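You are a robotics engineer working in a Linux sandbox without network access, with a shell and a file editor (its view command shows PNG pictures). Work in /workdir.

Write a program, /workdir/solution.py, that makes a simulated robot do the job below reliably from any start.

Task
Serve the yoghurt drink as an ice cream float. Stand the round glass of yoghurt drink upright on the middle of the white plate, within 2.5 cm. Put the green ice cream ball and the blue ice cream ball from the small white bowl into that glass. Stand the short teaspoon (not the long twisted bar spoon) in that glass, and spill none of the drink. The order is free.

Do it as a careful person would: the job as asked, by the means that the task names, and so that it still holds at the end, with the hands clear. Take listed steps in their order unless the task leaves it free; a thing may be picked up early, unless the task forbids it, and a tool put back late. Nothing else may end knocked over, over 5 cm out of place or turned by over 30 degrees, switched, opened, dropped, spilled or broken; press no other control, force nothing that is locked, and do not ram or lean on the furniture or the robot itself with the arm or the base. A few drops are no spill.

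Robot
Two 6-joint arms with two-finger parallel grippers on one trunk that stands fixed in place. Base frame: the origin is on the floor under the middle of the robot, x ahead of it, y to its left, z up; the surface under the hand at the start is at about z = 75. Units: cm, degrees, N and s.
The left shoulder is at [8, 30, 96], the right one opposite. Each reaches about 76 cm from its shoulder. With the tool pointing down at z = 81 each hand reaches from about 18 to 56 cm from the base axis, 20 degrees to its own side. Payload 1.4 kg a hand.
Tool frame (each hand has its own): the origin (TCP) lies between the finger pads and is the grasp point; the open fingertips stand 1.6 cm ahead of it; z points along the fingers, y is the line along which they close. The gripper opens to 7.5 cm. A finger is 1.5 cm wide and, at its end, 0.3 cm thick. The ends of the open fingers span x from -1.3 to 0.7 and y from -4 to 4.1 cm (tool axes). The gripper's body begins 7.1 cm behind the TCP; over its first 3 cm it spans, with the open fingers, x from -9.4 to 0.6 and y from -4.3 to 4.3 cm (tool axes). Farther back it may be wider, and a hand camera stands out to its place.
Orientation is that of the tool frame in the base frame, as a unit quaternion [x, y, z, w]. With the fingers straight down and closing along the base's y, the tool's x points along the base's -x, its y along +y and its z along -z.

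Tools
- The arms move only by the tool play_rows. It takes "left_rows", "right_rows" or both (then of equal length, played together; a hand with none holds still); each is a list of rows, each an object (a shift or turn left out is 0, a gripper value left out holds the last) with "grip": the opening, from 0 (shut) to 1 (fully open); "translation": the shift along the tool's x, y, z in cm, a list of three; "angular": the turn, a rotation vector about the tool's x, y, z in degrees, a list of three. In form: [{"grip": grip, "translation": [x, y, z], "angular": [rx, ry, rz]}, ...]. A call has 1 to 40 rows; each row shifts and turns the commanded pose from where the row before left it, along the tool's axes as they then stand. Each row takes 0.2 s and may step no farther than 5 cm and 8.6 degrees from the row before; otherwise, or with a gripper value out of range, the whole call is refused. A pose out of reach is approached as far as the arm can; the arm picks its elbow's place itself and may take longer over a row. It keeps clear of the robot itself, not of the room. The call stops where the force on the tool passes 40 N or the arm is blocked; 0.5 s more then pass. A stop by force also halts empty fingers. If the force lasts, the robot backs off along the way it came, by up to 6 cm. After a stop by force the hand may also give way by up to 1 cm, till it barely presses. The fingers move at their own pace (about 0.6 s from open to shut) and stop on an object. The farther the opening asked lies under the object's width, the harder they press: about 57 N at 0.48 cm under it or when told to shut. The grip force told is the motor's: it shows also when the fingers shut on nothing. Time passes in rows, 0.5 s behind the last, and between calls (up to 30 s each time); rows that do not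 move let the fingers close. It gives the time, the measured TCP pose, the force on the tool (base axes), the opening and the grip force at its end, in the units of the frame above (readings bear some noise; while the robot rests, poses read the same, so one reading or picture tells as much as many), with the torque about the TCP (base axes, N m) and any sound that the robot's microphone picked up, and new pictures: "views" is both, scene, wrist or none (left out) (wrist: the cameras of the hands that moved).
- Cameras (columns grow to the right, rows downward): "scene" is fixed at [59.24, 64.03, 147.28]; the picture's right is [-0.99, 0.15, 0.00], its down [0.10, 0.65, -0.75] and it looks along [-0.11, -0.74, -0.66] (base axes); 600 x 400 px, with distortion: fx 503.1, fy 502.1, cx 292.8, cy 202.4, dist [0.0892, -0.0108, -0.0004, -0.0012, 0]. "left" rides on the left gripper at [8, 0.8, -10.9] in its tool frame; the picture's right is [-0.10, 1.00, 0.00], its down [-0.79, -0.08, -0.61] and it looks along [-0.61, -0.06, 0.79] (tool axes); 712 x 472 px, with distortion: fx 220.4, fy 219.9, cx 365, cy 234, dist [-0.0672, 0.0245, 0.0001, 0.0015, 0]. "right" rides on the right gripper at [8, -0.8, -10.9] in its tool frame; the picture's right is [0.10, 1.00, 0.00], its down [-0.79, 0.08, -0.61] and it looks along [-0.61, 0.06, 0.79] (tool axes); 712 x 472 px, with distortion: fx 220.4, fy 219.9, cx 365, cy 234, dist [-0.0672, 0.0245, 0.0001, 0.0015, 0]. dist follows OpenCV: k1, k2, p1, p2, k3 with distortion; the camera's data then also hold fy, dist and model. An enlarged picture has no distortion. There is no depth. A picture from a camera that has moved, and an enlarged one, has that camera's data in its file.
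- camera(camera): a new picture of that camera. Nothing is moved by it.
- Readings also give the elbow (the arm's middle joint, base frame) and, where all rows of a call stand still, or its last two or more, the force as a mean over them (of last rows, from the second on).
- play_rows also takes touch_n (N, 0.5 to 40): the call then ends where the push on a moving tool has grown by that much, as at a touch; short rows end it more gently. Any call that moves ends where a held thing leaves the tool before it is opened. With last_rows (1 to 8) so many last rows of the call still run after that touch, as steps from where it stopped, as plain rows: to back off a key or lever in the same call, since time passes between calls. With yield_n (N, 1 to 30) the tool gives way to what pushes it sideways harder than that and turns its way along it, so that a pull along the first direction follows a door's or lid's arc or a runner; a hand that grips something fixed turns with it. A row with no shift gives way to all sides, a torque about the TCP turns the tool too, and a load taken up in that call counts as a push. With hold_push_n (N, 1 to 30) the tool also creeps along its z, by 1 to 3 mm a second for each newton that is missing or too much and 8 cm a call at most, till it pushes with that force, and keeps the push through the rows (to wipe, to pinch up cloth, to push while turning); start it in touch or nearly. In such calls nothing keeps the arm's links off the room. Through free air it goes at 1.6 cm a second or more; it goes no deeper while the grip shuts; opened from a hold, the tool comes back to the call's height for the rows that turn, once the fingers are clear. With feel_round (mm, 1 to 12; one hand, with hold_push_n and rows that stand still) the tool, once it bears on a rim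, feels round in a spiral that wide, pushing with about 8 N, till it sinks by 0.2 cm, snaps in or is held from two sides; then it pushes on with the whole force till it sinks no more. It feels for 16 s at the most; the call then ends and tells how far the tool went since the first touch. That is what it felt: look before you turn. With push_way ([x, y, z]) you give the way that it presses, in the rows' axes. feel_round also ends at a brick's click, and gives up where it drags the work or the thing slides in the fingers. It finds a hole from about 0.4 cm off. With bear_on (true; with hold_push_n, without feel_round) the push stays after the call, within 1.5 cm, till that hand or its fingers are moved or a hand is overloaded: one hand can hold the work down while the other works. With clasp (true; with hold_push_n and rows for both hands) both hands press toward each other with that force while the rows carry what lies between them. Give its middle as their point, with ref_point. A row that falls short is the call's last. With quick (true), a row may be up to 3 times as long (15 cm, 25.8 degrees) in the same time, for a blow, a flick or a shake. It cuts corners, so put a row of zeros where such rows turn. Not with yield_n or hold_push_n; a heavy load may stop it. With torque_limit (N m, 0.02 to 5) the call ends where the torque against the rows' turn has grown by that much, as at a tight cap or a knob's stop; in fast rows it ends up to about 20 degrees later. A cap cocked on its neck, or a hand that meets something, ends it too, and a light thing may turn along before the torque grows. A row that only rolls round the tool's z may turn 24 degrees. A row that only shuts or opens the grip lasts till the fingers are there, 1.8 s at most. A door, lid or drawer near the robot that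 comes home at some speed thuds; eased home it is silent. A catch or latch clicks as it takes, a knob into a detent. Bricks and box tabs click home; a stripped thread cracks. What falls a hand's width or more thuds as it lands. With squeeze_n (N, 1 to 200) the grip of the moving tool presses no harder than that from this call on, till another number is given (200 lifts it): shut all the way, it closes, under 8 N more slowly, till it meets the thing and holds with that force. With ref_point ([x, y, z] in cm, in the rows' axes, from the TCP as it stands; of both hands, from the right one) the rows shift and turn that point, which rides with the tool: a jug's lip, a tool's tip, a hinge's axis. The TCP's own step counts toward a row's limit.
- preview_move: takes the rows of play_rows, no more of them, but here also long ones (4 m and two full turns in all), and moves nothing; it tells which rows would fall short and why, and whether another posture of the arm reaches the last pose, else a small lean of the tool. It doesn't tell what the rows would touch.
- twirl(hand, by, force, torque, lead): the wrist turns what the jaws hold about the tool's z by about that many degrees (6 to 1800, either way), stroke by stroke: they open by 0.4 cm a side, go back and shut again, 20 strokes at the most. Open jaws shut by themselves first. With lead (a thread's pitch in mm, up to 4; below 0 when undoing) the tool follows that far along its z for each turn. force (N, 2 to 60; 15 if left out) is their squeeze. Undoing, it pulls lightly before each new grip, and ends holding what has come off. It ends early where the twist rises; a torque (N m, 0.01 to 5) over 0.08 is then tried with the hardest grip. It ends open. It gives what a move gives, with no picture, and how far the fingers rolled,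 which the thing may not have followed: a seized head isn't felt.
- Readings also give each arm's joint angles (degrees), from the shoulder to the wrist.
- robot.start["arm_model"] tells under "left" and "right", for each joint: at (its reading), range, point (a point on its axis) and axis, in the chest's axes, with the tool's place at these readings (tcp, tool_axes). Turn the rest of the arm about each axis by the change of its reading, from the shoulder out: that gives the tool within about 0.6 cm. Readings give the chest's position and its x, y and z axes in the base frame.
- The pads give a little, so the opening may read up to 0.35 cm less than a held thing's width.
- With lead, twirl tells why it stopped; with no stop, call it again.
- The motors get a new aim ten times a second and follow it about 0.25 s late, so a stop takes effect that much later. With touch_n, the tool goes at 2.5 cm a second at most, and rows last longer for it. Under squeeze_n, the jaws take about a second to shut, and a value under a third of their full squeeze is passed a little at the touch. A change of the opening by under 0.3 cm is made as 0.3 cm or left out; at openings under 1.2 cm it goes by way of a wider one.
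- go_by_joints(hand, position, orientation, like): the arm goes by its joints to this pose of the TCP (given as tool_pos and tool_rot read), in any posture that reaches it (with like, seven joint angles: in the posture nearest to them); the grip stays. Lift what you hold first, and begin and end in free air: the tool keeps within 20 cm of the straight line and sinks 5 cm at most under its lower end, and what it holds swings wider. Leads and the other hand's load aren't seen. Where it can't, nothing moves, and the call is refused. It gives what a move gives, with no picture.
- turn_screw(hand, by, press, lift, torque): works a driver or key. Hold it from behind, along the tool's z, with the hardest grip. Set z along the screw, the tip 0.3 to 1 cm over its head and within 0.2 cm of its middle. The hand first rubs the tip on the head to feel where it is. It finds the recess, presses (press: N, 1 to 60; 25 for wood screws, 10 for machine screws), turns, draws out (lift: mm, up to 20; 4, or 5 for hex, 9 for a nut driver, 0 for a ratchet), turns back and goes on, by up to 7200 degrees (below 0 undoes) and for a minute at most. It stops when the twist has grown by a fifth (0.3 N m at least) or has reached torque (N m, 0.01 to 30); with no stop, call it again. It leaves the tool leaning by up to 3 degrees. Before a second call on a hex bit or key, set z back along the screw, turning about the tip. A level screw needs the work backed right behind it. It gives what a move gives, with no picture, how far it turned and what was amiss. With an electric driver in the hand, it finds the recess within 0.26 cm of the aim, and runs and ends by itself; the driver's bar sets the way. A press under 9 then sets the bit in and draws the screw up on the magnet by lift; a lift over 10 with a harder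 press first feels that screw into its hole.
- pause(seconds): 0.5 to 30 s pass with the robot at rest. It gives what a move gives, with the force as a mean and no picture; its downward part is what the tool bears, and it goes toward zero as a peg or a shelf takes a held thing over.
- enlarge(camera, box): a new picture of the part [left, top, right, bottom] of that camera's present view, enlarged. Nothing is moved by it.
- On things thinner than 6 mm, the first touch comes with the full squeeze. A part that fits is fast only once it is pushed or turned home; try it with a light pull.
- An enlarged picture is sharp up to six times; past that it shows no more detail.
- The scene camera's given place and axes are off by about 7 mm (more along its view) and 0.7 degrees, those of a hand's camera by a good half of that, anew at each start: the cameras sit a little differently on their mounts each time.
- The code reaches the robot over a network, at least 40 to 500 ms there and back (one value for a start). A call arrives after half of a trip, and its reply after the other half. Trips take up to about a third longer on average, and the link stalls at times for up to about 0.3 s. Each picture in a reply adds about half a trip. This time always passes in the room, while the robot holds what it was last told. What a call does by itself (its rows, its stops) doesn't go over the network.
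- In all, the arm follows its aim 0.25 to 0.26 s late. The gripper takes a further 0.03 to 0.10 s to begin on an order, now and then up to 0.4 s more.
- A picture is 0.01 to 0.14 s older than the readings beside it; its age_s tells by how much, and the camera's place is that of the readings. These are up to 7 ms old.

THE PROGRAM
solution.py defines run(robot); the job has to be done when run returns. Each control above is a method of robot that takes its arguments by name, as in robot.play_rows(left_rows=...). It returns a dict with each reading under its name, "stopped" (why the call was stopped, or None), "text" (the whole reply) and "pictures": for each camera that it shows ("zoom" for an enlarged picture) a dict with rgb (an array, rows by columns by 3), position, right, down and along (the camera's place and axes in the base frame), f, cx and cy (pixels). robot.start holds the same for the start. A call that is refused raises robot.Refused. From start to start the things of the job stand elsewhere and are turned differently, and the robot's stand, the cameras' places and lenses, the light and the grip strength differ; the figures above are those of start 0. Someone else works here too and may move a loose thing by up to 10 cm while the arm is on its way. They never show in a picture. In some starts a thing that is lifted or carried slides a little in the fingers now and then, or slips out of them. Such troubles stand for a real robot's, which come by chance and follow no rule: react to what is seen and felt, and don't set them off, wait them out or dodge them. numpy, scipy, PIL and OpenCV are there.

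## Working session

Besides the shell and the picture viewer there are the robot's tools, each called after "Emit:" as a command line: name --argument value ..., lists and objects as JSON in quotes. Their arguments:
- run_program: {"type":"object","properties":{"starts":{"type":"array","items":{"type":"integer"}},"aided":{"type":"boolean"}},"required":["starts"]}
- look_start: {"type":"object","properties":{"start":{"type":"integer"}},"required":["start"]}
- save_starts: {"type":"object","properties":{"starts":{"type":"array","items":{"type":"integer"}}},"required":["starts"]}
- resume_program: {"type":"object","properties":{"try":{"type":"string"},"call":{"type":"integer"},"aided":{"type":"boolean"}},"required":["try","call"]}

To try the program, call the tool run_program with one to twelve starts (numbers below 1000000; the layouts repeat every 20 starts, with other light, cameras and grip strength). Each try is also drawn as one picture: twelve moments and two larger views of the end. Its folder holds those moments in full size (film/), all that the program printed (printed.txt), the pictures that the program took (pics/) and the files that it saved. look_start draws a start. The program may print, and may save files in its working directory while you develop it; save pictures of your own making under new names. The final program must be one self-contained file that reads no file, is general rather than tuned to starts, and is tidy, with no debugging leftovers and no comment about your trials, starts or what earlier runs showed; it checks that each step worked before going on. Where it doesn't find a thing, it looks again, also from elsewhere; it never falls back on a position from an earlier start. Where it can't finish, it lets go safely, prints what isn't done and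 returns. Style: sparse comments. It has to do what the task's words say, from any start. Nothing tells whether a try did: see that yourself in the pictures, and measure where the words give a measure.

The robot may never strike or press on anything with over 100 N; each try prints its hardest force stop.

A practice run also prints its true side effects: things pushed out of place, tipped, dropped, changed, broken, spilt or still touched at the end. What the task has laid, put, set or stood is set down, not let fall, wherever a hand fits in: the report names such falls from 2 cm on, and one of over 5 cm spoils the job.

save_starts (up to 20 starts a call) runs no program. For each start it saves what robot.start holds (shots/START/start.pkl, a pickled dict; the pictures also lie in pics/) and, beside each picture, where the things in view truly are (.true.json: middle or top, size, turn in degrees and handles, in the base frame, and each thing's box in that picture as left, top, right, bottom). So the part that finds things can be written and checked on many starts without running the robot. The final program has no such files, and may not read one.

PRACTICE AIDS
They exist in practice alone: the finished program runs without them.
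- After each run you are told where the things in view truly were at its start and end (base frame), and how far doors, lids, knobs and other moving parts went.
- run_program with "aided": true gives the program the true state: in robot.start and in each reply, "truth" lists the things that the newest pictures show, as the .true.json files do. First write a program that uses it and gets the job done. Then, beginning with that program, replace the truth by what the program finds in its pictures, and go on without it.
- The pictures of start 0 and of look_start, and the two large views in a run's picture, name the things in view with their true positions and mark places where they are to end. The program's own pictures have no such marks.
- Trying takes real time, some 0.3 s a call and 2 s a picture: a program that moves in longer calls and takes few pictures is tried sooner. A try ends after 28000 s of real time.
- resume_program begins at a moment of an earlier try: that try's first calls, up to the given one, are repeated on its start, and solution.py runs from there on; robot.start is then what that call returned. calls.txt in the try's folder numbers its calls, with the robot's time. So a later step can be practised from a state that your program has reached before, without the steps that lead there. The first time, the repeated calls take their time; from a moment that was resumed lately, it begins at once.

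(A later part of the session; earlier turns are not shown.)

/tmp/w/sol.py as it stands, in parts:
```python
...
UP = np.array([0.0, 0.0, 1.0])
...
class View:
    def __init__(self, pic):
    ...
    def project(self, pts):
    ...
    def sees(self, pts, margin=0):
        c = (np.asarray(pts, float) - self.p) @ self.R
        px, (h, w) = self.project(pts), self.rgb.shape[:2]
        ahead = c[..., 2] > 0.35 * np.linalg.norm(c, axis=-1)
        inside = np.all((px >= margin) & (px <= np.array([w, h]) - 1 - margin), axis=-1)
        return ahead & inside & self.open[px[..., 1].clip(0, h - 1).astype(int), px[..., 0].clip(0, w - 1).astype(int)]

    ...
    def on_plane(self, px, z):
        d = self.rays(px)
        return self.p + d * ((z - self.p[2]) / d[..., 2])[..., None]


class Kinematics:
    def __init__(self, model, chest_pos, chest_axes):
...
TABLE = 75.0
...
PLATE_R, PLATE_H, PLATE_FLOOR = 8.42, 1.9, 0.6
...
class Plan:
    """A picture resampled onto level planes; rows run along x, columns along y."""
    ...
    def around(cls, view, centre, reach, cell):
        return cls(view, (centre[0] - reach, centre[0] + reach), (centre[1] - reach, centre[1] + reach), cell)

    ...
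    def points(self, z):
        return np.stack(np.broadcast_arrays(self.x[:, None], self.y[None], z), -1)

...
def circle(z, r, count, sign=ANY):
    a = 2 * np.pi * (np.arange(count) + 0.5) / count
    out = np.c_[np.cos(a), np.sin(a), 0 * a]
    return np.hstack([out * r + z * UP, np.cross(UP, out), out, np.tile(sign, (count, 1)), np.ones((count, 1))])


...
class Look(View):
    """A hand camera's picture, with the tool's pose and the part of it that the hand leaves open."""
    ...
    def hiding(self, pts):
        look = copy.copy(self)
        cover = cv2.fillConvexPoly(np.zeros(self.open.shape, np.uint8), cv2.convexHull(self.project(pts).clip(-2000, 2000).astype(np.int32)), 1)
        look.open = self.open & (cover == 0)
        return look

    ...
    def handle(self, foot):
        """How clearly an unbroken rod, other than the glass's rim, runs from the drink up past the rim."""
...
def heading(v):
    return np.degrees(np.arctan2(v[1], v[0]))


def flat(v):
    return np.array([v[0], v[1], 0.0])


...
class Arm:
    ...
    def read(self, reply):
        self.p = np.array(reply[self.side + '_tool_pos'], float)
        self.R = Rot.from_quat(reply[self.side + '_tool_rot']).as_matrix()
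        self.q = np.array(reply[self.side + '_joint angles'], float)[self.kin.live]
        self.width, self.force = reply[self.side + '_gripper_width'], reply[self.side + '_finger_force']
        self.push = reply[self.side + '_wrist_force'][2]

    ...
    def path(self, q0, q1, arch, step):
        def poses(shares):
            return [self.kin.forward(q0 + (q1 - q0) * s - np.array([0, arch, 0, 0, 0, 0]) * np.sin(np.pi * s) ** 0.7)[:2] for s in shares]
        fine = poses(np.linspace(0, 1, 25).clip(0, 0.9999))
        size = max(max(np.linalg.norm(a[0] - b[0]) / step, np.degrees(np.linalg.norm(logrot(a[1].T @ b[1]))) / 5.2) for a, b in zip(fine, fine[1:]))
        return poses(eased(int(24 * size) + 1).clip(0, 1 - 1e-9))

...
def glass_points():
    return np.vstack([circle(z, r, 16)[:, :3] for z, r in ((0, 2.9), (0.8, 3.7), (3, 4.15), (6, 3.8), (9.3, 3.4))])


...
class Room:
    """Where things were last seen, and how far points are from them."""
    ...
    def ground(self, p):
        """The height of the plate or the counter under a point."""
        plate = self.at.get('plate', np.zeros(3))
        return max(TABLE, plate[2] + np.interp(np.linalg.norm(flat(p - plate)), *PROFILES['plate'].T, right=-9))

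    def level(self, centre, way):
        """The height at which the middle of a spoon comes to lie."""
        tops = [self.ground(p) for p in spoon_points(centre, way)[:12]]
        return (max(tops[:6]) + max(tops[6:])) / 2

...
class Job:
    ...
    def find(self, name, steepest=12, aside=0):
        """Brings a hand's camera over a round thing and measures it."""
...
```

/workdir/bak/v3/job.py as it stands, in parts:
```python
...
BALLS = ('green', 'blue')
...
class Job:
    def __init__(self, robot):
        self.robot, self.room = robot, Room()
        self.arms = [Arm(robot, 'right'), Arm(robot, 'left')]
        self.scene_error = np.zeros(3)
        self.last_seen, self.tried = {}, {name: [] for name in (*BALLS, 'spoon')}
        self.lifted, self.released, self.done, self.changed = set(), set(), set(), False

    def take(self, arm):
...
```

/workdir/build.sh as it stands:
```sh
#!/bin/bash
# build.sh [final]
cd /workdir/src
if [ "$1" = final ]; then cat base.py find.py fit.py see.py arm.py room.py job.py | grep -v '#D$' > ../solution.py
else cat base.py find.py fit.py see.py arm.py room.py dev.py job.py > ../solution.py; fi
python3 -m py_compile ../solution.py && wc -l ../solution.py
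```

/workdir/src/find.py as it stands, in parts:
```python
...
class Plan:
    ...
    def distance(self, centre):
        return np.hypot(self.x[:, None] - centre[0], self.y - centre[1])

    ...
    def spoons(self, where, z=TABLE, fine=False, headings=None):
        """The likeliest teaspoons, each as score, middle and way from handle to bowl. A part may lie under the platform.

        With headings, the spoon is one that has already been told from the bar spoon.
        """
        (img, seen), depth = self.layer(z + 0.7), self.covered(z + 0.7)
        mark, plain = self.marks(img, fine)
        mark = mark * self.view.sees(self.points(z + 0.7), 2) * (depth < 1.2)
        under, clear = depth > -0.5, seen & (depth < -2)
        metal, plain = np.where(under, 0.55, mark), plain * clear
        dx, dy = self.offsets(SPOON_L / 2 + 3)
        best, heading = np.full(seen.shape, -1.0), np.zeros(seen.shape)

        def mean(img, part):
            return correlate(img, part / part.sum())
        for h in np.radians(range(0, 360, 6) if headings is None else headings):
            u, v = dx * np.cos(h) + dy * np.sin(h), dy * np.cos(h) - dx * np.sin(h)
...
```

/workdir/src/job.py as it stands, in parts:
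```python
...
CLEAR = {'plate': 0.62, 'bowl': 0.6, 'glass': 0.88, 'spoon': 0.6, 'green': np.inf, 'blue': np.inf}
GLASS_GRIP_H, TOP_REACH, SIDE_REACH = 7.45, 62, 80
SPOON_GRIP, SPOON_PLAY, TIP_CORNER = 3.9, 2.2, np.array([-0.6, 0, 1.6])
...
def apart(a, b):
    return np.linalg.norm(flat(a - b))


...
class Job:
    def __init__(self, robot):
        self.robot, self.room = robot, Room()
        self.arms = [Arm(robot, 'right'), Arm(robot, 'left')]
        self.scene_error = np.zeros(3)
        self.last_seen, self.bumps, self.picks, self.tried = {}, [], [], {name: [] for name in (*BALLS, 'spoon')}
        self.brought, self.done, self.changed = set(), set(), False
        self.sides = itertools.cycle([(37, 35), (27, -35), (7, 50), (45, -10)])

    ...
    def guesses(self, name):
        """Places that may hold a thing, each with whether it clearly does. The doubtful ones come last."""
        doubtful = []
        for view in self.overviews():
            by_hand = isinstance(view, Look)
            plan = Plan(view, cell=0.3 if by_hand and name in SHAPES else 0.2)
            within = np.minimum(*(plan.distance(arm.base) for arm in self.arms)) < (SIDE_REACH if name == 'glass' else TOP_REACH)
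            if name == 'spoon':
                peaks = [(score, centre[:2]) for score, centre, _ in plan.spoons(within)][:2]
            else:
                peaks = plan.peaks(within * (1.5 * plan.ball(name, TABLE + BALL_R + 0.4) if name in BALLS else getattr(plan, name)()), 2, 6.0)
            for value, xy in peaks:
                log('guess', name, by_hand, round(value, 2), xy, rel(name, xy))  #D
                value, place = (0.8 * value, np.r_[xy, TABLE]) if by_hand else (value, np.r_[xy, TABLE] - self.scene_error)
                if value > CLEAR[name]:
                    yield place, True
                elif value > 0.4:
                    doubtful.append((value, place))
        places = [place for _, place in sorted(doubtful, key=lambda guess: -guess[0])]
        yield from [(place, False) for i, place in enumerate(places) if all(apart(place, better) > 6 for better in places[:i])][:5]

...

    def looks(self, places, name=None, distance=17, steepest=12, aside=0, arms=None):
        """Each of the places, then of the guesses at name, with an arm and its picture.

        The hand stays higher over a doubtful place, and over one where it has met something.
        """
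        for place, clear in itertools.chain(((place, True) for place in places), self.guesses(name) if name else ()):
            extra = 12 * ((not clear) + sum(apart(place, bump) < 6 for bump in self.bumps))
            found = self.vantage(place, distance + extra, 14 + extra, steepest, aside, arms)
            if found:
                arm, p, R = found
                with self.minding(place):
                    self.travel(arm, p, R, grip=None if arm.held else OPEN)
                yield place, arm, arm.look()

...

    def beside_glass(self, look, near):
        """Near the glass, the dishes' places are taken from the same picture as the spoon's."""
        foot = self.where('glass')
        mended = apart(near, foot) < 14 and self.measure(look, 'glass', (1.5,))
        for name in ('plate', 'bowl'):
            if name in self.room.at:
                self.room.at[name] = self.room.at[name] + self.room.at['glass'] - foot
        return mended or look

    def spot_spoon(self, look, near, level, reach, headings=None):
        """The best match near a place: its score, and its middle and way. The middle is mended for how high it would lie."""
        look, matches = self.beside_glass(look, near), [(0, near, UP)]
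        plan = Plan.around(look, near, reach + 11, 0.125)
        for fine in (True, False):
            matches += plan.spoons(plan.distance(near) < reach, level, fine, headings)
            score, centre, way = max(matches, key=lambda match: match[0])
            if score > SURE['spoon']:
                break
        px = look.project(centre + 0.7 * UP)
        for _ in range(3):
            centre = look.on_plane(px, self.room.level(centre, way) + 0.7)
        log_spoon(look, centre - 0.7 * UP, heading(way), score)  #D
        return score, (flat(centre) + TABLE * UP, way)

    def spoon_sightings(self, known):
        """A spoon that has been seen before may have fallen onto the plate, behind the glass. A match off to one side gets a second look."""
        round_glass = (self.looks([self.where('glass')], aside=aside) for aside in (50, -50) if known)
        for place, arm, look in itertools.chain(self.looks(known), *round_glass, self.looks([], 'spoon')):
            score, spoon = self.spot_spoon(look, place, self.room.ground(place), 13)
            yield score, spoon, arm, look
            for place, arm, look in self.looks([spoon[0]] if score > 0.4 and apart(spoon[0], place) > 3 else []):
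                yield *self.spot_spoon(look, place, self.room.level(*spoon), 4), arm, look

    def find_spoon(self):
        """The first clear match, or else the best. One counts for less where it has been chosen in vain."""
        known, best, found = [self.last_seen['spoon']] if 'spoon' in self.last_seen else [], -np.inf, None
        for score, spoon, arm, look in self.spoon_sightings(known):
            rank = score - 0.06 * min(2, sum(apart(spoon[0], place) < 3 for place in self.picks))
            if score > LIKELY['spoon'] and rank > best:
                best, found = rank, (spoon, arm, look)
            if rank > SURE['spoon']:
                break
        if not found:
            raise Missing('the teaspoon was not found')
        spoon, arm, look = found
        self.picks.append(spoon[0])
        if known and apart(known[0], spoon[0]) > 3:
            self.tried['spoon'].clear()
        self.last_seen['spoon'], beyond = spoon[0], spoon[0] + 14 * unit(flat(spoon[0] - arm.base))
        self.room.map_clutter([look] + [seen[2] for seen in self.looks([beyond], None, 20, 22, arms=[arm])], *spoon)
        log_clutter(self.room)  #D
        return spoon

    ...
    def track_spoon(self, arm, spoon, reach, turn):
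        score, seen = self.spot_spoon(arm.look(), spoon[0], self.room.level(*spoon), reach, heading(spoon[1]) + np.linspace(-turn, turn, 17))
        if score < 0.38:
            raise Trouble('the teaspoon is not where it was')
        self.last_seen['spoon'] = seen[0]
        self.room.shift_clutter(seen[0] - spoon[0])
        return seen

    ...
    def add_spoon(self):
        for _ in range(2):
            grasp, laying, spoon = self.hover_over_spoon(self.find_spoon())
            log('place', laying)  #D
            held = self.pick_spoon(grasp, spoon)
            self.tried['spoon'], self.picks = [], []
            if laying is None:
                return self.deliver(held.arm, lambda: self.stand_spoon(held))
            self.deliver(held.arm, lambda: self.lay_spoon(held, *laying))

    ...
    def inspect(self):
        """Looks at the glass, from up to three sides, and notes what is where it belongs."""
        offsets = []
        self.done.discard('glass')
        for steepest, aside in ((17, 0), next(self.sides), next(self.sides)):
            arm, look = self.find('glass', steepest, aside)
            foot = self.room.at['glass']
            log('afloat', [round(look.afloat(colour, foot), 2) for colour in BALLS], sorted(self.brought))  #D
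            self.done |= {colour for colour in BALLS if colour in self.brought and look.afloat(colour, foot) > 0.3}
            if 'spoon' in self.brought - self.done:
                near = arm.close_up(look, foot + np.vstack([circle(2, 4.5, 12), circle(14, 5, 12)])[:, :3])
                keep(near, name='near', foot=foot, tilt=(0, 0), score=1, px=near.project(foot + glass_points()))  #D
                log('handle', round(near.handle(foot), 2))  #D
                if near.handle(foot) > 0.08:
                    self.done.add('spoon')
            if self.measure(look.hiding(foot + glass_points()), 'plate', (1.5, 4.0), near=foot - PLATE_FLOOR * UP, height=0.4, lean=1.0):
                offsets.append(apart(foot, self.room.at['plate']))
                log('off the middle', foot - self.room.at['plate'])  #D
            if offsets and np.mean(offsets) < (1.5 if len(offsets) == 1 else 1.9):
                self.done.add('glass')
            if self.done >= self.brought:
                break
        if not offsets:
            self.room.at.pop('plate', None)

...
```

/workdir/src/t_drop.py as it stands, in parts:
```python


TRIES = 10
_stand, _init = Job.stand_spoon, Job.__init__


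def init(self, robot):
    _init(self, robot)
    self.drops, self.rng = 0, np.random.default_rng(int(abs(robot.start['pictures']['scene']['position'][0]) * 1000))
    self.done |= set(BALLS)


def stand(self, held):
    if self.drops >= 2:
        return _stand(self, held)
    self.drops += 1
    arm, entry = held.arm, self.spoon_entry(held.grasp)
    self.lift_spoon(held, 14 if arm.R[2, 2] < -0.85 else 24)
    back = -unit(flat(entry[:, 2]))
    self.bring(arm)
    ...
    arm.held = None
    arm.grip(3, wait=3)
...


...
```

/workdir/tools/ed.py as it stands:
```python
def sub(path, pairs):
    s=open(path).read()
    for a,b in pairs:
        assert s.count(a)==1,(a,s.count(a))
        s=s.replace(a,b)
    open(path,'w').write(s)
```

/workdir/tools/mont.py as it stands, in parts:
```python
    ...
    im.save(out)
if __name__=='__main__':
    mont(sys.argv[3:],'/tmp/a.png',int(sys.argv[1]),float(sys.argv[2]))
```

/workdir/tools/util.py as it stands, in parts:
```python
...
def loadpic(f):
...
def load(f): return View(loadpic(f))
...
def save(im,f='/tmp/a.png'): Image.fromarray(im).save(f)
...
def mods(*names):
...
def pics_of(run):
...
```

```bash
cd /workdir && cat -n src/base.py; cat tools/show.py; ls runs/063_start0 runs/063_start0/pics | head -30
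```

```text
     1	"""Serves the yoghurt drink as an ice cream float: the glass onto the plate, then both balls and the teaspoon into it.
     2	
     3	Things are found in the pictures by their shape and colour, and measured anew by the hand's camera as it closes in.
     4	Lengths are in cm, in the base frame.
     5	"""
     6	import contextlib
     7	import copy
     8	import functools
     9	import itertools
    10	from typing import NamedTuple
    11	
    12	import numpy as np
    13	import cv2
    14	from scipy.ndimage import distance_transform_edt, map_coordinates
    15	from scipy.spatial.transform import Rotation as Rot
    16	
    17	UP = np.array([0.0, 0.0, 1.0])
    18	
    19	
    20	def unit(v):
    21	    v = np.asarray(v, float)
    22	    return v / np.linalg.norm(v, axis=-1, keepdims=True)
    23	
    24	
    25	def rotvec(v):
    26	    return Rot.from_rotvec(v).as_matrix()
    27	
    28	
    29	def logrot(R):
    30	    return Rot.from_matrix(R).as_rotvec()
    31	
    32	
    33	def tool_frame(yaw, pitch, roll=0.0):
    34	    """Fingers down, pitched outward by pitch toward the heading yaw, then rolled about them."""
    35	    down = np.diag([-1.0, 1.0, -1.0])
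    36	    return Rot.from_euler('ZY', [yaw, -pitch], degrees=True).as_matrix() @ down @ rotvec([0, 0, np.radians(roll)])
    37	
    38	
    39	class View:
    40	    def __init__(self, pic):
    41	        self.rgb = np.asarray(pic['rgb'])
    42	        self.p = np.array(pic['position'], float)
    43	        u, _, vt = np.linalg.svd(np.array([pic['right'], pic['down'], pic['along']], float).T)
    44	        self.R = u @ vt
    45	        self.K = np.array([[pic['f'], 0, pic['cx']], [0, pic.get('fy', pic['f']), pic['cy']], [0, 0, 1]], float)
    46	        self.dist = np.array(pic.get('dist', np.zeros(5)), float)
    47	        self.open = np.ones(self.rgb.shape[:2], bool)
    48	
    49	    def project(self, pts):
    50	        c = (np.asarray(pts, float) - self.p) @ self.R
    51	        z = np.maximum(c[..., 2], 1e-3)
    52	        x, y = c[..., 0] / z, c[..., 1] / z
    53	        k1, k2, p1, p2, k3 = self.dist
    54	        r2 = x * x + y * y
    55	        g = 1 + r2 * (k1 + r2 * (k2 + r2 * k3))
    56	        xd = x * g + 2 * p1 * x * y + p2 * (r2 + 2 * x * x)
    57	        yd = y * g + p1 * (r2 + 2 * y * y) + 2 * p2 * x * y
    58	        return np.stack([self.K[0, 0] * xd + self.K[0, 2], self.K[1, 1] * yd + self.K[1, 2]], -1)
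    59	
    60	    def sees(self, pts, margin=0):
    61	        c = (np.asarray(pts, float) - self.p) @ self.R
    62	        px, (h, w) = self.project(pts), self.rgb.shape[:2]
    63	        ahead = c[..., 2] > 0.35 * np.linalg.norm(c, axis=-1)
    64	        inside = np.all((px >= margin) & (px <= np.array([w, h]) - 1 - margin), axis=-1)
    65	        return ahead & inside & self.open[px[..., 1].clip(0, h - 1).astype(int), px[..., 0].clip(0, w - 1).astype(int)]
    66	
    67	    def rays(self, px):
    68	        px = np.asarray(px, float)
    69	        n = cv2.undistortPointsIter(px.reshape(-1, 1, 2), self.K, self.dist, None, None, (cv2.TERM_CRITERIA_COUNT, 20, 0))
    70	        d = np.c_[n.reshape(-1, 2), np.ones(len(n))] @ self.R.T
    71	        return unit(d).reshape(px.shape[:-1] + (3,))
    72	
    73	    def on_plane(self, px, z):
    74	        d = self.rays(px)
    75	        return self.p + d * ((z - self.p[2]) / d[..., 2])[..., None]
    76	
    77	
    78	class Kinematics:
    79	    def __init__(self, model, chest_pos, chest_axes):
    80	        C, c = np.array(chest_axes, float).T, np.array(chest_pos, float)
    81	        self.live = [i for i, a in enumerate(model['axis']) if np.linalg.norm(a) > 0.5]
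    82	        self.at = np.array(model['at'])[self.live]
    83	        self.range = np.array(model['range'])[self.live]
    84	        self.point = np.array(model['point'])[self.live] @ C.T + c
    85	        self.axis = unit(np.array(model['axis'])[self.live] @ C.T)
    86	        self.tcp = C @ np.array(model['tcp']) + c
    87	        u, _, vt = np.linalg.svd(C @ np.array(model['tool_axes']).T)
    88	        self.R0 = u @ vt
    89	
    90	    def forward(self, q):
    91	        R, t = np.eye(3), np.zeros(3)
    92	        points, axes = [], []
    93	        turns = rotvec(self.axis * np.radians(q - self.at)[:, None])
    94	        for p, a, Q in zip(self.point, self.axis, turns):
    95	            points.append(R @ p + t)
    96	            axes.append(R @ a)
    97	            t = t + R @ (p - Q @ p)
    98	            R = R @ Q
    99	        return R @ self.tcp + t, R @ self.R0, np.array(points), np.array(axes)
   100	
   101	    def inverse(self, p, R, q0, margin=2.0):
   102	        lo, hi = self.range[:, 0] + margin, self.range[:, 1] - margin
   103	        q = np.clip(q0, lo, hi)
   104	        for _ in range(40):
   105	            pp, RR, pts, ax = self.forward(q)
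   106	            e = np.r_[p - pp, 20 * logrot(R @ RR.T)]
   107	            if np.linalg.norm(e) < 0.02:
   108	                break
   109	            J = np.r_[np.cross(ax, pp - pts).T, 20 * ax.T]
   110	            dq = np.degrees(np.linalg.solve(J.T @ J + 1.0 * np.eye(len(q)), J.T @ e))
   111	            q = np.clip(q + dq * min(1, 25 / np.abs(dq).max()), lo, hi)
   112	        return q, float(np.linalg.norm(e))
# show.py cols scale run:n,n,n ...   (draws fit outlines)
import sys; sys.path.insert(0,'/workdir/tools')
from util import *
cols,sc=int(sys.argv[1]),float(sys.argv[2]); ims=[]
for a in sys.argv[3:]:
    run,ns=a.split(':'); run=run.replace('_','_start'); P=pics_of(run)
    try: F=pickle.load(open(f'/workdir/runs/{run}/fits.pkl','rb'))
    except Exception: F=[]
    for n in ns.split(','):
        raw=n.endswith('r'); n=int(n.rstrip('r'))
        im=np.array(Image.open(P[n]).convert('RGB')); im=cv2.resize(im,None,fx=sc,fy=sc,interpolation=cv2.INTER_AREA if sc<1 else cv2.INTER_CUBIC)
        for f in F:
            if f['n']==n and not raw: dots(im,f['px'][::2 if len(f['px'])>40 else 1],(255,0,0) if f['score']>0.45 else (0,0,255),s=sc,r=1)
        c=np.zeros((int(472*sc),int(712*sc),3),np.uint8); h,w=min(im.shape[0],c.shape[0]),min(im.shape[1],c.shape[1]); c[:h,:w]=im[:h,:w]
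        cv2.putText(c,f'{run[:3]}/{run[9:]} #{n}',(4,14),0,0.45,(255,255,0),1); ims.append(c)
while len(ims)%cols: ims.append(ims[0]*0)
save(np.vstack([np.hstack(ims[i:i+cols]) for i in range(0,len(ims),cols)]))
runs/063_start0:
calls.txt
clutter126.pkl
clutter191.pkl
clutter224.pkl
clutter252.pkl
clutter262.pkl
clutter300.pkl
clutter341.pkl
clutter389.pkl
clutter399.pkl
clutter439.pkl
clutter478.pkl
clutter94.pkl
film
film.png
fits.pkl
moves.txt
pics
printed.txt
solution.py

runs/063_start0/pics:
000_left.json
000_left.png
000_right.json
000_right.png
000_scene.json
000_scene.png
005_scene.json
```

```bash
cd /workdir && cat tools/util.py; cat > /tmp/d1.py <<'E'
import sys,glob,pickle,os; sys.path.insert(0,'/workdir/tools')
from util import *
out=[]
for d in sorted(glob.glob('/workdir/runs/0[456]*')):
    if not os.path.exists(d+'/fits.pkl'): continue
    try: F=pickle.load(open(d+'/fits.pkl','rb'))
    except Exception: continue
    k=0
    for i,f in enumerate(F):
        t=f['truth']
        if f['name']!='spoon' or not t.get('spoon') or not t.get('glass') or 'open' not in f: continue
        s,g=np.array(t['spoon']['centre']),np.array(t['glass']['centre'])
        if np.linalg.norm((s-g)[:2])<12 and s[2]<79 and np.linalg.norm((f['tcp']-s)[:2])<20:
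            gl=[e for e in F[:i] if e['name']=='glass' and e['score']>0.5]
            out.append(dict(run=os.path.basename(d),f=f,glass=gl[-1]['foot'],same=gl[-1]['n']==f['n'])); k+=1
    if k: print(os.path.basename(d),k)
pickle.dump(out,open('/tmp/onplate.pkl','wb')); print(len(out))
E
python3 /tmp/d1.py
```

```text
import sys,json,pickle,glob,os
sys.path.insert(0,'/workdir/src')
import numpy as np,cv2
from PIL import Image
from base import *
np.set_printoptions(precision=2,suppress=True,linewidth=180)
def loadpic(f):
    f=f[:-4] if f.endswith('.png') else f
    d=json.load(open(f+'.json')); d['rgb']=np.array(Image.open(f+'.png').convert('RGB')); return d
def load(f): return View(loadpic(f))
def draw(im,px,col=(255,0,0),s=1,closed=False):
    px=(np.asarray(px)+0.5)*s-0.5
    cv2.polylines(im,[np.round(px*16).astype(np.int32).reshape(-1,1,2)],closed,col,1,cv2.LINE_AA,4)
def dots(im,px,col=(255,0,0),s=1,r=1):
    for p in np.asarray(px).reshape(-1,2):
        p=(p+0.5)*s-0.5
        if np.all(np.abs(p)<1e5): cv2.circle(im,(int(round(p[0])),int(round(p[1]))),r,col,-1)
def big(im,s): return cv2.resize(im,None,fx=s,fy=s,interpolation=cv2.INTER_CUBIC)
def save(im,f='/tmp/a.png'): Image.fromarray(im).save(f)
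def circ(c,r,n=90):
    a=np.linspace(0,2*np.pi,n); return np.c_[c[0]+r*np.cos(a),c[1]+r*np.sin(a),np.full(n,c[2])]
def mods(*names):
    G=globals()
    for n in names: exec(compile(open(f'/workdir/src/{n}.py').read(),f'/workdir/src/{n}.py','exec'),G)
    sys._getframe(1).f_globals.update({k:v for k,v in G.items() if not k.startswith('__')})
def truth(s):
    T={}
    for c in ('scene','left','right'):
        for t in json.load(open(f'/workdir/shots/{s}/pics/000_{c}.true.json'))['things']: T.setdefault(t['name'],t)
    return T
def pics_of(run):
    d=glob.glob(f'/workdir/runs/{run}')[0]
    ns=[int(l.split()[0].rstrip(':.')) for l in open(d+'/calls.txt') if l[:1].strip().isdigit() or l.strip()[:1].isdigit() if 'camera' in l or 'enlarge' in l]
    fs=sorted(f for f in glob.glob(d+'/pics/*.png') if not os.path.basename(f).startswith('000'))
    return dict(zip(ns,fs))
def look_of(run,n):
    run=run.replace('_','_start') if 'start' not in run else run
    F=[f for f in pickle.load(open(f'/workdir/runs/{run}/fits.pkl','rb')) if f['n']==n]; f=F[0]
    L=Look.__new__(Look); View.__init__(L,loadpic(pics_of(run)[n]))
    L.p,L.R,L.tool,L.tcp,L.width=f['p'],f['R'],f['tool'],f['tcp'],f['width']
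    L.blurs={}
    h,w=f.get('shape',(472,712)); L.open=np.unpackbits(f['open'])[:h*w].reshape(h,w).astype(bool)
    return L,F
def rawlook(run,n,width=7.5):
    """A Look from a final run's picture (no fits.pkl)."""
    run=run.replace('_','_start') if 'start' not in run else run
    f=pics_of(run)[n]; side='left' if 'left' in f else 'right'
    st=pickle.load(open('/workdir/shots/0/start.pkl','rb'))
    R=Rot.from_quat(st[side+'_tool_rot']).as_matrix(); p=np.array(st[side+'_tool_pos'])
    v=View(st['pictures'][side]); mount={'p':R.T@(v.p-p),'R':R.T@v.R,'error':np.zeros(4)}
    mount['error'],sc=Look(loadpic(f'/workdir/runs/{run}/pics/000_{side}'),mount,7.5).mount_error()
    return Look(loadpic(f),mount,width)
043_start120 3Traceback (most recent call last):
  File "/tmp/d1.py", line 15, in <module>
    out.append(dict(run=os.path.basename(d),f=f,glass=gl[-1]['foot'],same=gl[-1]['n']==f['n'])); k+=1
                                                      ~~^^^^
IndexError: list index out of range
```

```bash
cd /workdir && sed -i "s/^            out.append/            if not gl: continue\n            out.append/" /tmp/d1.py && python3 /tmp/d1.py
```

```text
043_start120 3
052_start155 32
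057_start155 35
058_start155 9
062_start141 3
062_start182 31
063_start0 51
063_start1 27
063_start11 12
063_start17 21
063_start18 7
063_start2 8
063_start6 38
063_start8 40
317
```

```bash
cd /workdir && cat > /tmp/d2.py <<'E'
import sys,glob,pickle,os; sys.path.insert(0,'/workdir/tools')
from util import *
import util
mods('find','fit','see','arm','room')
D=pickle.load(open('/tmp/onplate.pkl','rb'))
out=[];PC={}
seen={}
for d in D:
    f=d['f']; t=f['truth']; run=d['run']
    key=(run,tuple(np.round(t['spoon']['centre'][:2],0)),tuple(np.round(f['tcp']/3)))
    if key in seen: continue
    seen[key]=1
    if run not in PC: PC[run]=pics_of(run)
    pic=loadpic(PC[run][f['n']])
    h,w=f.get('shape',(472,712))
    off=flat(d['glass']-np.array(t['glass']['centre']))
    y=np.radians(t['spoon']['yaw'])
    out.append(dict(run=run,n=f['n'],pic=pic,p=f['p'],R=f['R'],tool=f['tool'],tcp=f['tcp'],width=f['width'],open=f['open'],shape=(h,w),glass=d['glass'],same=d['same'],
        spoon=np.array(t['spoon']['centre'])+off,yaw=t['spoon']['yaw'],plate=flat(np.array(t['plate']['centre'])+off)+(d['glass'][2]-PLATE_FLOOR)*UP,score=f['score'],found=f['foot'],heading=f['heading']))
pickle.dump(out,open('/tmp/onplate2.pkl','wb')); print(len(out))
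import collections; print(collections.Counter((o['run'],tuple(np.round(o['spoon'][:2]/4))) for o in out).__len__())
E
python3 /tmp/d2.py
cat > /tmp/d3.py <<'E'
import sys,glob,pickle,os; sys.path.insert(0,'/workdir/tools')
from util import *
import util
mods('find','fit','see','arm','room')
D=pickle.load(open('/tmp/onplate2.pkl','rb'))
def mk(o):
    L=Look.__new__(Look); View.__init__(L,o['pic']); L.p,L.R,L.tool,L.tcp,L.width=o['p'],o['R'],o['tool'],o['tcp'],o['width']; L.blurs={}
    h,w=o['shape']; L.open=np.unpackbits(o['open'])[:h*w].reshape(h,w).astype(bool); return L
if __name__=='__main__':
    ims=[]
    sel=[o for o in D if o['score']<0.5 and o['run'].startswith('063')][::4][:20]
    for o in sel:
        L=mk(o); plan=Plan.around(L,o['glass'],14,0.125)
        px=L.project(plan.points(76.8)).astype(np.float32)
        im=cv2.remap(L.rgb,px[...,0],px[...,1],cv2.INTER_LINEAR)
        c=(o['spoon'][:2]-[plan.x[0],plan.y[0]])/plan.cell
        cv2.circle(im,(int(c[1]),int(c[0])),2,(255,0,0),-1)
        cv2.putText(im,f"{o['run'][9:]}#{o['n']} {o['score']:.2f}",(2,12),0,0.45,(255,0,0),1)
        ims.append(im[:224,:224])
    while len(ims)%5: ims.append(ims[0]*0)
    save(np.vstack([np.hstack(ims[i:i+5]) for i in range(0,len(ims),5)]))
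E
python3 /tmp/d3.py
```

```text
Traceback (most recent call last):
  File "/tmp/d2.py", line 14, in <module>
    pic=loadpic(PC[run][f['n']])
                ~~~~~~~^^^^^^^^
KeyError: 196
Traceback (most recent call last):
  File "/tmp/d3.py", line 5, in <module>
    D=pickle.load(open('/tmp/onplate2.pkl','rb'))
                  ~~~~^^^^^^^^^^^^^^^^^^^^^^^^^^
FileNotFoundError: [Errno 2] No such file or directory: '/tmp/onplate2.pkl'
```

View /tmp/a.png

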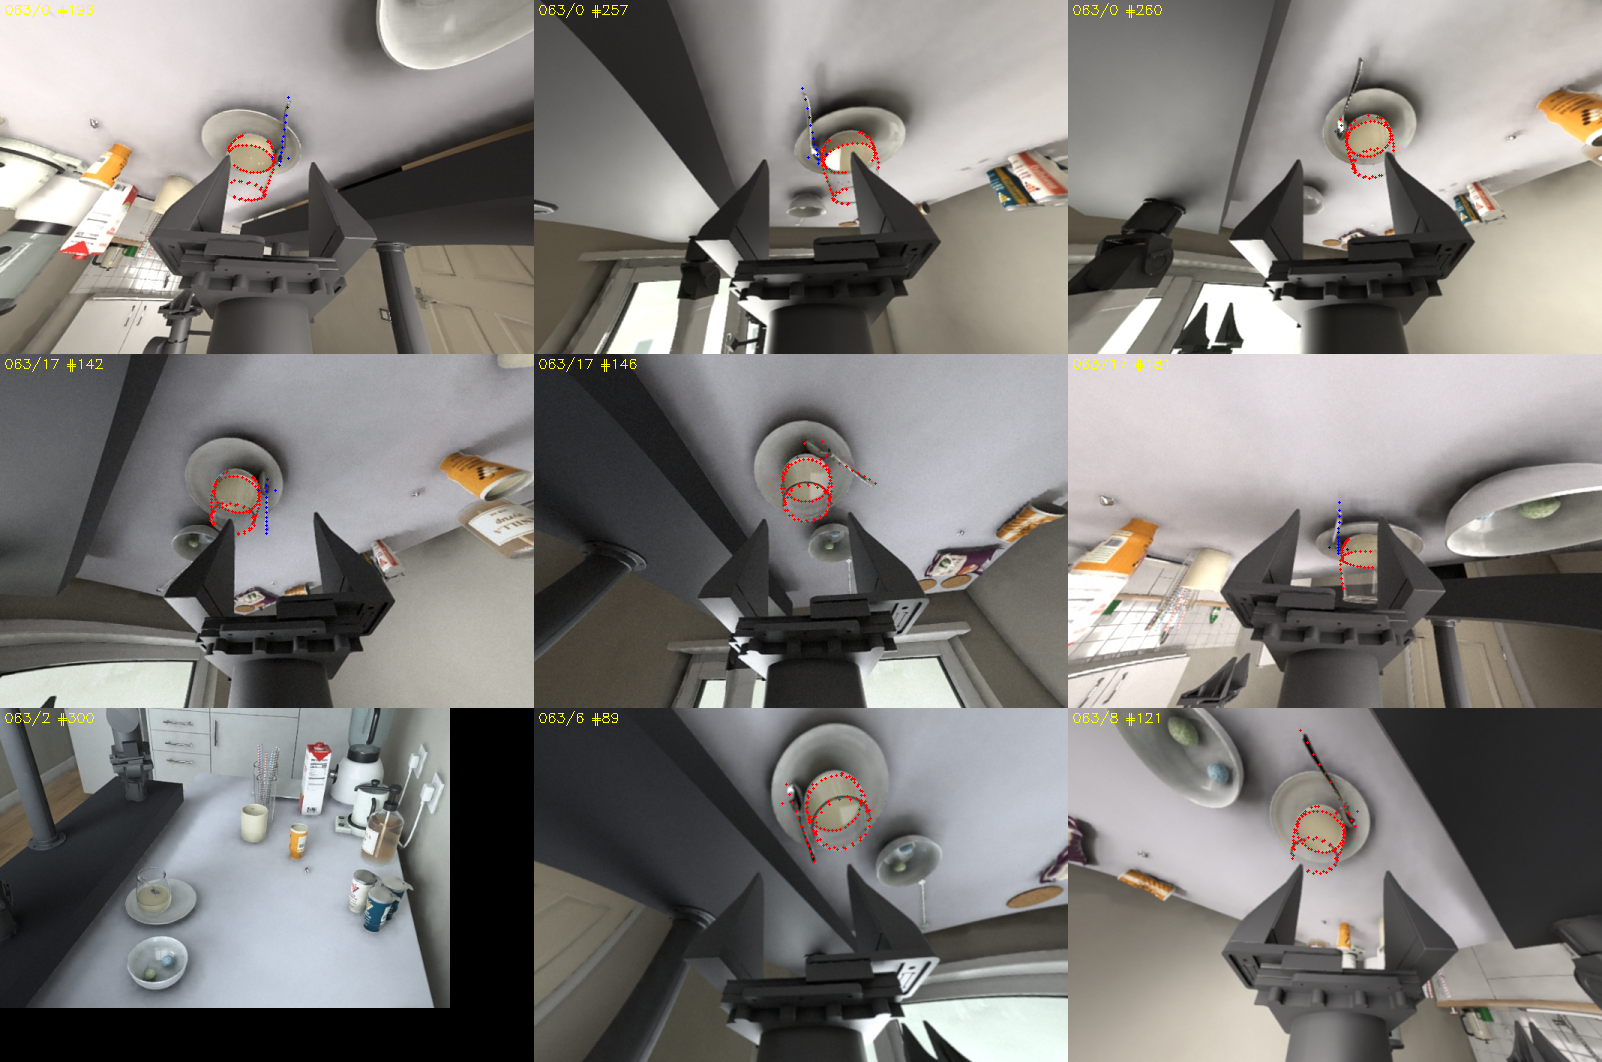

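```bash
cd /workdir && sed -i "s/^    pic=loadpic(PC/    if f['n'] not in PC[run] or run.startswith('043'): continue\n    pic=loadpic(PC/" /tmp/d2.py && python3 /tmp/d2.py && python3 /tmp/d3.py
```

```text
128
28
```

View /tmp/a.png

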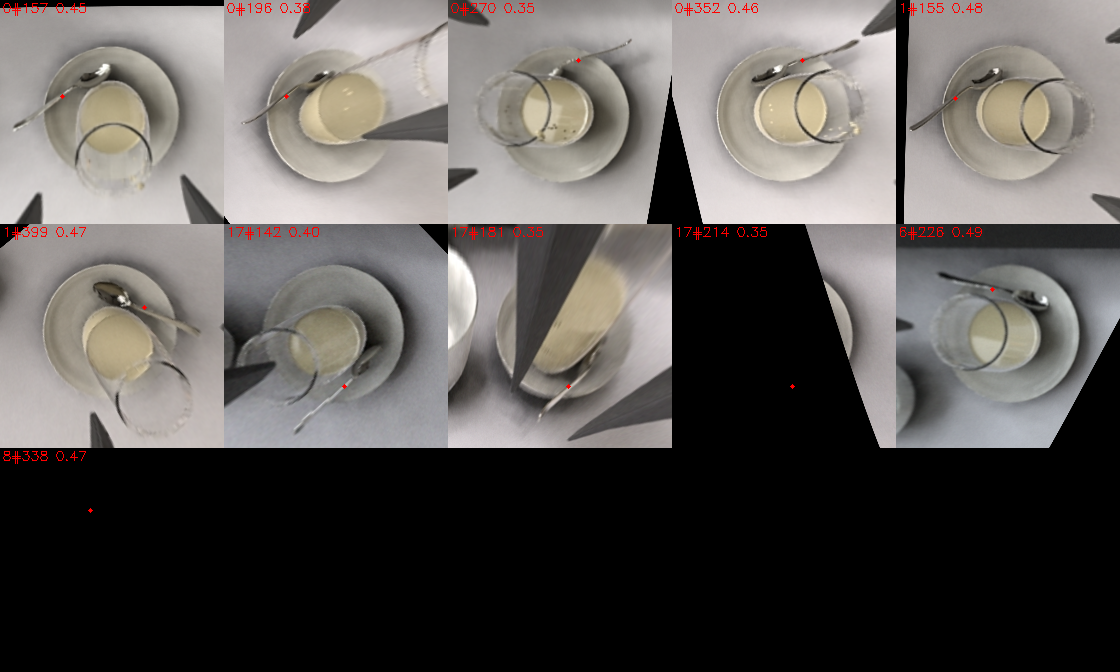

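```bash
cd /workdir && cat > /tmp/d4.py <<'E'
import sys; sys.path.insert(0,'/tmp'); sys.path.insert(0,'/workdir/tools')
from d3 import *
import util
src=open('/workdir/src/find.py').read()
def variant(subs):
    s=src
    for a,b in subs:
        assert a in s,a
        s=s.replace(a,b)
    G=dict(vars(util)); exec(s,G); return G['Plan']
V={'now':(variant([]),False),'hide':(variant([]),True),
   'under':(variant([("under, clear = depth > -0.5, seen & (depth < -2)","under, clear = (depth > -0.5) | (self.full.sees(self.points(z+0.7),2) & ~self.view.sees(self.points(z+0.7),2)), seen & (depth < -2)")]),True)}
res=[]
part=int(sys.argv[1])
for o in D[part::2]:
    L=mk(o)
    if not L.sees(o['spoon'],10) and not L.sees(o['glass'],10): continue
    room=Room(); room.at={'plate':o['plate'],'glass':o['glass']}
    row={}
    for name,(P,hide) in V.items():
        look=L.hiding(o['glass']+glass_points()) if hide else L
        plan=P.around(look,o['glass'],24,0.125); plan.full=L
        ms=[]
        for fine in (True,False):
            ms+=[(*m,fine) for m in plan.spoons(plan.distance(o['glass'])<13,room.ground(o['glass']),fine,None)]
        t,f=0,0; err=None
        for sc,c,way,fine in ms:
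            px=L.project(c+0.7*UP)
            for _ in range(3): c2=L.on_plane(px,room.level(c,way)+0.7); c=c2
            dh=(heading(way)-o['yaw']+180)%360-180
            ok=np.linalg.norm((c-o['spoon'])[:2])<2.5 and abs(dh)<25
            if ok:
                if sc>t: t,err=sc,(*(c-o['spoon'])[:2],dh)
            else: f=max(f,sc)
        row[name]=(t,f,err)
    res.append((o['run'],o['n'],round(o['tcp'][2]-75),o['same'],row))
    print(o['run'],o['n'],round(o['tcp'][2]-75),o['same'],' | '.join(f"{k} {v[0]:.2f} {v[1]:.2f}" for k,v in row.items()),flush=True)
pickle.dump(res,open(f'/tmp/d4_{part}.pkl','wb'))
E
export OMP_NUM_THREADS=1; (timeout 560 python3 /tmp/d4.py 0 > /tmp/d4_0.txt 2>&1 &  timeout 560 python3 /tmp/d4.py 1 > /tmp/d4_1.txt 2>&1; wait); cat /tmp/d4_0.txt /tmp/d4_1.txt | sort -k1,1 -k2,2n | sed 's/_start/_/' | head -140
```

```text
052_155 223 19 False now 0.64 0.41 | hide 0.65 0.26 | under 0.65 0.47
052_155 230 16 False now 0.63 0.39 | hide 0.64 0.40 | under 0.64 0.54
052_155 232 18 False now 0.33 0.36 | hide 0.37 0.35 | under 0.00 0.46
052_155 234 19 False now 0.63 0.42 | hide 0.66 0.28 | under 0.66 0.52
057_155 21 13 True now 0.00 0.59 | hide 0.00 0.59 | under 0.00 0.59
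057_155 42 18 True now 0.00 0.40 | hide 0.00 0.48 | under 0.00 0.48
058_155 18 14 True now 0.00 0.30 | hide 0.00 0.28 | under 0.00 0.44
058_155 20 7 True now 0.62 0.30 | hide 0.64 0.25 | under 0.64 0.45
058_155 44 16 True now 0.51 0.55 | hide 0.54 0.56 | under 0.54 0.56
062_141 209 18 True now 0.73 0.45 | hide 0.73 0.40 | under 0.73 0.42
062_141 213 11 True now 0.81 0.32 | hide 0.81 0.19 | under 0.81 0.43
062_141 215 5 True now 0.81 0.39 | hide 0.81 0.26 | under 0.81 0.40
062_182 248 19 True now 0.66 0.58 | hide 0.66 0.58 | under 0.66 0.58
062_182 252 18 True now 0.00 0.51 | hide 0.00 0.51 | under 0.00 0.51
062_182 254 18 True now 0.00 0.52 | hide 0.00 0.52 | under 0.00 0.52
062_182 256 19 True now 0.00 0.50 | hide 0.00 0.50 | under 0.00 0.50
062_182 258 18 True now 0.00 0.49 | hide 0.00 0.49 | under 0.00 0.49
062_182 288 29 True now 0.74 0.52 | hide 0.74 0.52 | under 0.74 0.52
062_182 292 19 True now 0.75 0.51 | hide 0.75 0.51 | under 0.75 0.51
062_182 302 19 True now 0.70 0.51 | hide 0.70 0.51 | under 0.70 0.57
062_182 341 28 False now 0.00 0.53 | hide 0.00 0.53 | under 0.00 0.53
062_182 343 19 True now 0.00 0.50 | hide 0.00 0.50 | under 0.00 0.50
062_182 358 19 True now 0.71 0.52 | hide 0.71 0.52 | under 0.71 0.52
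062_182 403 14 True now 0.58 0.51 | hide 0.58 0.51 | under 0.58 0.51
062_182 405 9 True now 0.49 0.45 | hide 0.49 0.45 | under 0.49 0.45
063_0 153 18 True now 0.52 0.34 | hide 0.51 0.36 | under 0.53 0.50
063_0 155 18 True now 0.53 0.35 | hide 0.52 0.36 | under 0.53 0.46
063_0 157 18 True now 0.47 0.32 | hide 0.46 0.34 | under 0.47 0.41
063_0 161 18 True now 0.00 0.35 | hide 0.00 0.39 | under 0.35 0.42
063_0 187 27 False now 0.00 0.27 | hide 0.00 0.27 | under 0.00 0.27
063_0 196 12 True now 0.22 0.39 | hide 0.39 0.43 | under 0.00 0.45
063_0 198 5 True now 0.47 0.36 | hide 0.48 0.35 | under 0.49 0.45
063_0 222 18 True now 0.67 0.35 | hide 0.67 0.34 | under 0.67 0.41
063_0 226 12 True now 0.75 0.43 | hide 0.75 0.43 | under 0.75 0.43
063_0 228 6 True now 0.73 0.47 | hide 0.73 0.47 | under 0.73 0.47
063_0 250 19 True now 0.68 0.31 | hide 0.70 0.26 | under 0.70 0.39
063_0 257 11 True now 0.00 0.39 | hide 0.00 0.47 | under 0.00 0.53
063_0 260 18 True now 0.55 0.56 | hide 0.59 0.32 | under 0.59 0.48
063_0 264 18 True now 0.00 0.37 | hide 0.00 0.34 | under 0.00 0.44
063_0 266 18 True now 0.60 0.40 | hide 0.64 0.40 | under 0.64 0.42
063_0 270 18 True now 0.00 0.35 | hide 0.31 0.37 | under 0.00 0.44
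063_0 304 11 True now 0.00 0.36 | hide 0.00 0.43 | under 0.00 0.51
```

```bash
cd /workdir && cp src/job.py bak/job_v13_pre.py && python3 - <<'E'
import sys; sys.path.insert(0,'tools')
from ed import sub
sub('src/job.py',[
("""        self.last_seen, self.bumps, self.picks, self.tried = {}, [], [], {name: [] for name in (*BALLS, 'spoon')}
""","""        self.last_seen, self.tried = {}, {name: [] for name in (*BALLS, 'spoon')}
        self.bumps, self.picks, self.trail = [], [], []
"""),
("""for score, centre, _ in plan.spoons(within)][:2]""","""for score, centre, _ in plan.spoons(within & self.along_trail(plan))][:2]"""),
("""    def looks(self, places, name=None, distance=17, steepest=12, aside=0, arms=None):""",
 """    def looks(self, places, name=None, distance=17, steepest=12, aside=0, arms=None, sure=True):"""),
("""((place, True) for place in places), self.guesses""","""((place, sure) for place in places), self.guesses"""),
("""    def beside_glass(self, look, near):
        \"\"\"Near the glass, the dishes' places are taken from the same picture as the spoon's.\"\"\"
""","""    def along_trail(self, plan):
        \"\"\"Once the spoon has been in the hand, it can only lie near where it was carried.\"\"\"
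        return not self.trail or np.min([plan.distance(place) for place in self.trail], axis=0) < 21

    def beside_glass(self, look, near):
        \"\"\"Near the glass, the dishes' places are taken from the same picture as the spoon's, and the glass is left out of it.\"\"\"
"""),
("""        return mended or look
""","""        return mended.hiding(self.room.at['glass'] + glass_points()) if mended else look
"""),
("""plan.spoons(plan.distance(near) < reach, level, fine, headings)""","""plan.spoons((plan.distance(near) < reach) & self.along_trail(plan), level, fine, headings)"""),
("""            for place, arm, look in self.looks([spoon[0]] if score > 0.4 and apart(spoon[0], place) > 3 else []):
""","""            for place, arm, look in self.looks([spoon[0]] if score > 0.4 and apart(spoon[0], place) > 3 else [], sure=look.tcp[2] < WARY):
"""),
("""self.looks([beyond], None, 20, 22, arms=[arm])], *spoon)""","""self.looks([beyond], None, 20, 22, arms=[arm], sure=look.tcp[2] < WARY)], *spoon)"""),
("""        if score < 0.38:
""","""        if score < (0.38 if self.room.level(*spoon) == TABLE else 0.3):
"""),
("""            self.tried['spoon'], self.picks = [], []
""","""            self.tried['spoon'], self.picks = [], []
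            self.trail += [spoon[0], self.room.at['glass'] if laying is None else laying[0][0]]
"""),
("""near.handle(foot) > 0.08:""","""near.handle(foot) > 0.07:"""),
("""GLASS_GRIP_H, TOP_REACH, SIDE_REACH = 7.45, 62, 80""","""GLASS_GRIP_H, TOP_REACH, SIDE_REACH, WARY = 7.45, 62, 80, TABLE + 24"""),
])
E
./build.sh; grep -n "sure" src/job.py
```

```text
1844 ../solution.py
37:        """Measures where the glass hangs; the level of the drink shows the true vertical."""
38:        foot, tilt, score = look.measure(glass_outline, look.tcp + look.tilted(self.tilt).tool @ self.foot, 0.8, self.tilt)
106:            scoop, _, score = look.measure(scoop_outline(way, look.tool[:, 1]), look.tcp + look.tool @ tip - 2 * way, reach, height=reach, lean=0.01)
112:        """Measures the spoon in a new picture, unless it is held edge on. Gives the picture with the spoon left out."""
239:    def looks(self, places, name=None, distance=17, steepest=12, aside=0, arms=None, sure=True):
244:        for place, clear in itertools.chain(((place, sure) for place in places), self.guesses(name) if name else ()):
253:    def measure(self, look, name, reaches, near=None, **options):
257:            foot, tilt, score = look.measure(SHAPES[name], self.room.at[name] if near is None else near, reach, **options)
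269:        """Brings a hand's camera over a round thing and measures it."""
272:            look = self.measure(look, name, (2.0, 5.0), near=flat(place) + (TABLE + 0.5) * UP)
318:            if not self.measure(arm.look(), 'glass', (reach, 5.0)):
330:            look = self.measure(arm.look(), 'glass', (0.5, 1.5))
378:                if not self.measure(look, 'plate', (1.5, 5.0), tilt=glass.tilt, lean=2.0):
423:        """Measures the glass from a hand that brings something."""
425:        look = self.measure(look, 'glass', (reach, 5.0))
436:        """Measures a ball near a place, if it shows; height tells how well its level is known."""
442:        centre, _, score = look.measure(ball_outline(colour), np.r_[xy, near[2]], 0.2 + height, height=height, lean=0.01)
503:            look = self.measure(look, 'bowl', (reach, 5.0), height=0.4 * reach)
571:        mended = apart(near, foot) < 14 and self.measure(look, 'glass', (1.5,))
598:            for place, arm, look in self.looks([spoon[0]] if score > 0.4 and apart(spoon[0], place) > 3 else [], sure=look.tcp[2] < WARY):
617:        self.room.map_clutter([look] + [seen[2] for seen in self.looks([beyond], None, 20, 22, arms=[arm], sure=look.tcp[2] < WARY)], *spoon)
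837:            if self.measure(look.hiding(foot + glass_points()), 'plate', (1.5, 4.0), near=foot - PLATE_FLOOR * UP, height=0.4, lean=1.0):
```

```bash
cd /workdir && ./build.sh && cat src/t_drop.py >> solution.py && python3 -m py_compile solution.py
```

```text
1844 ../solution.py
```

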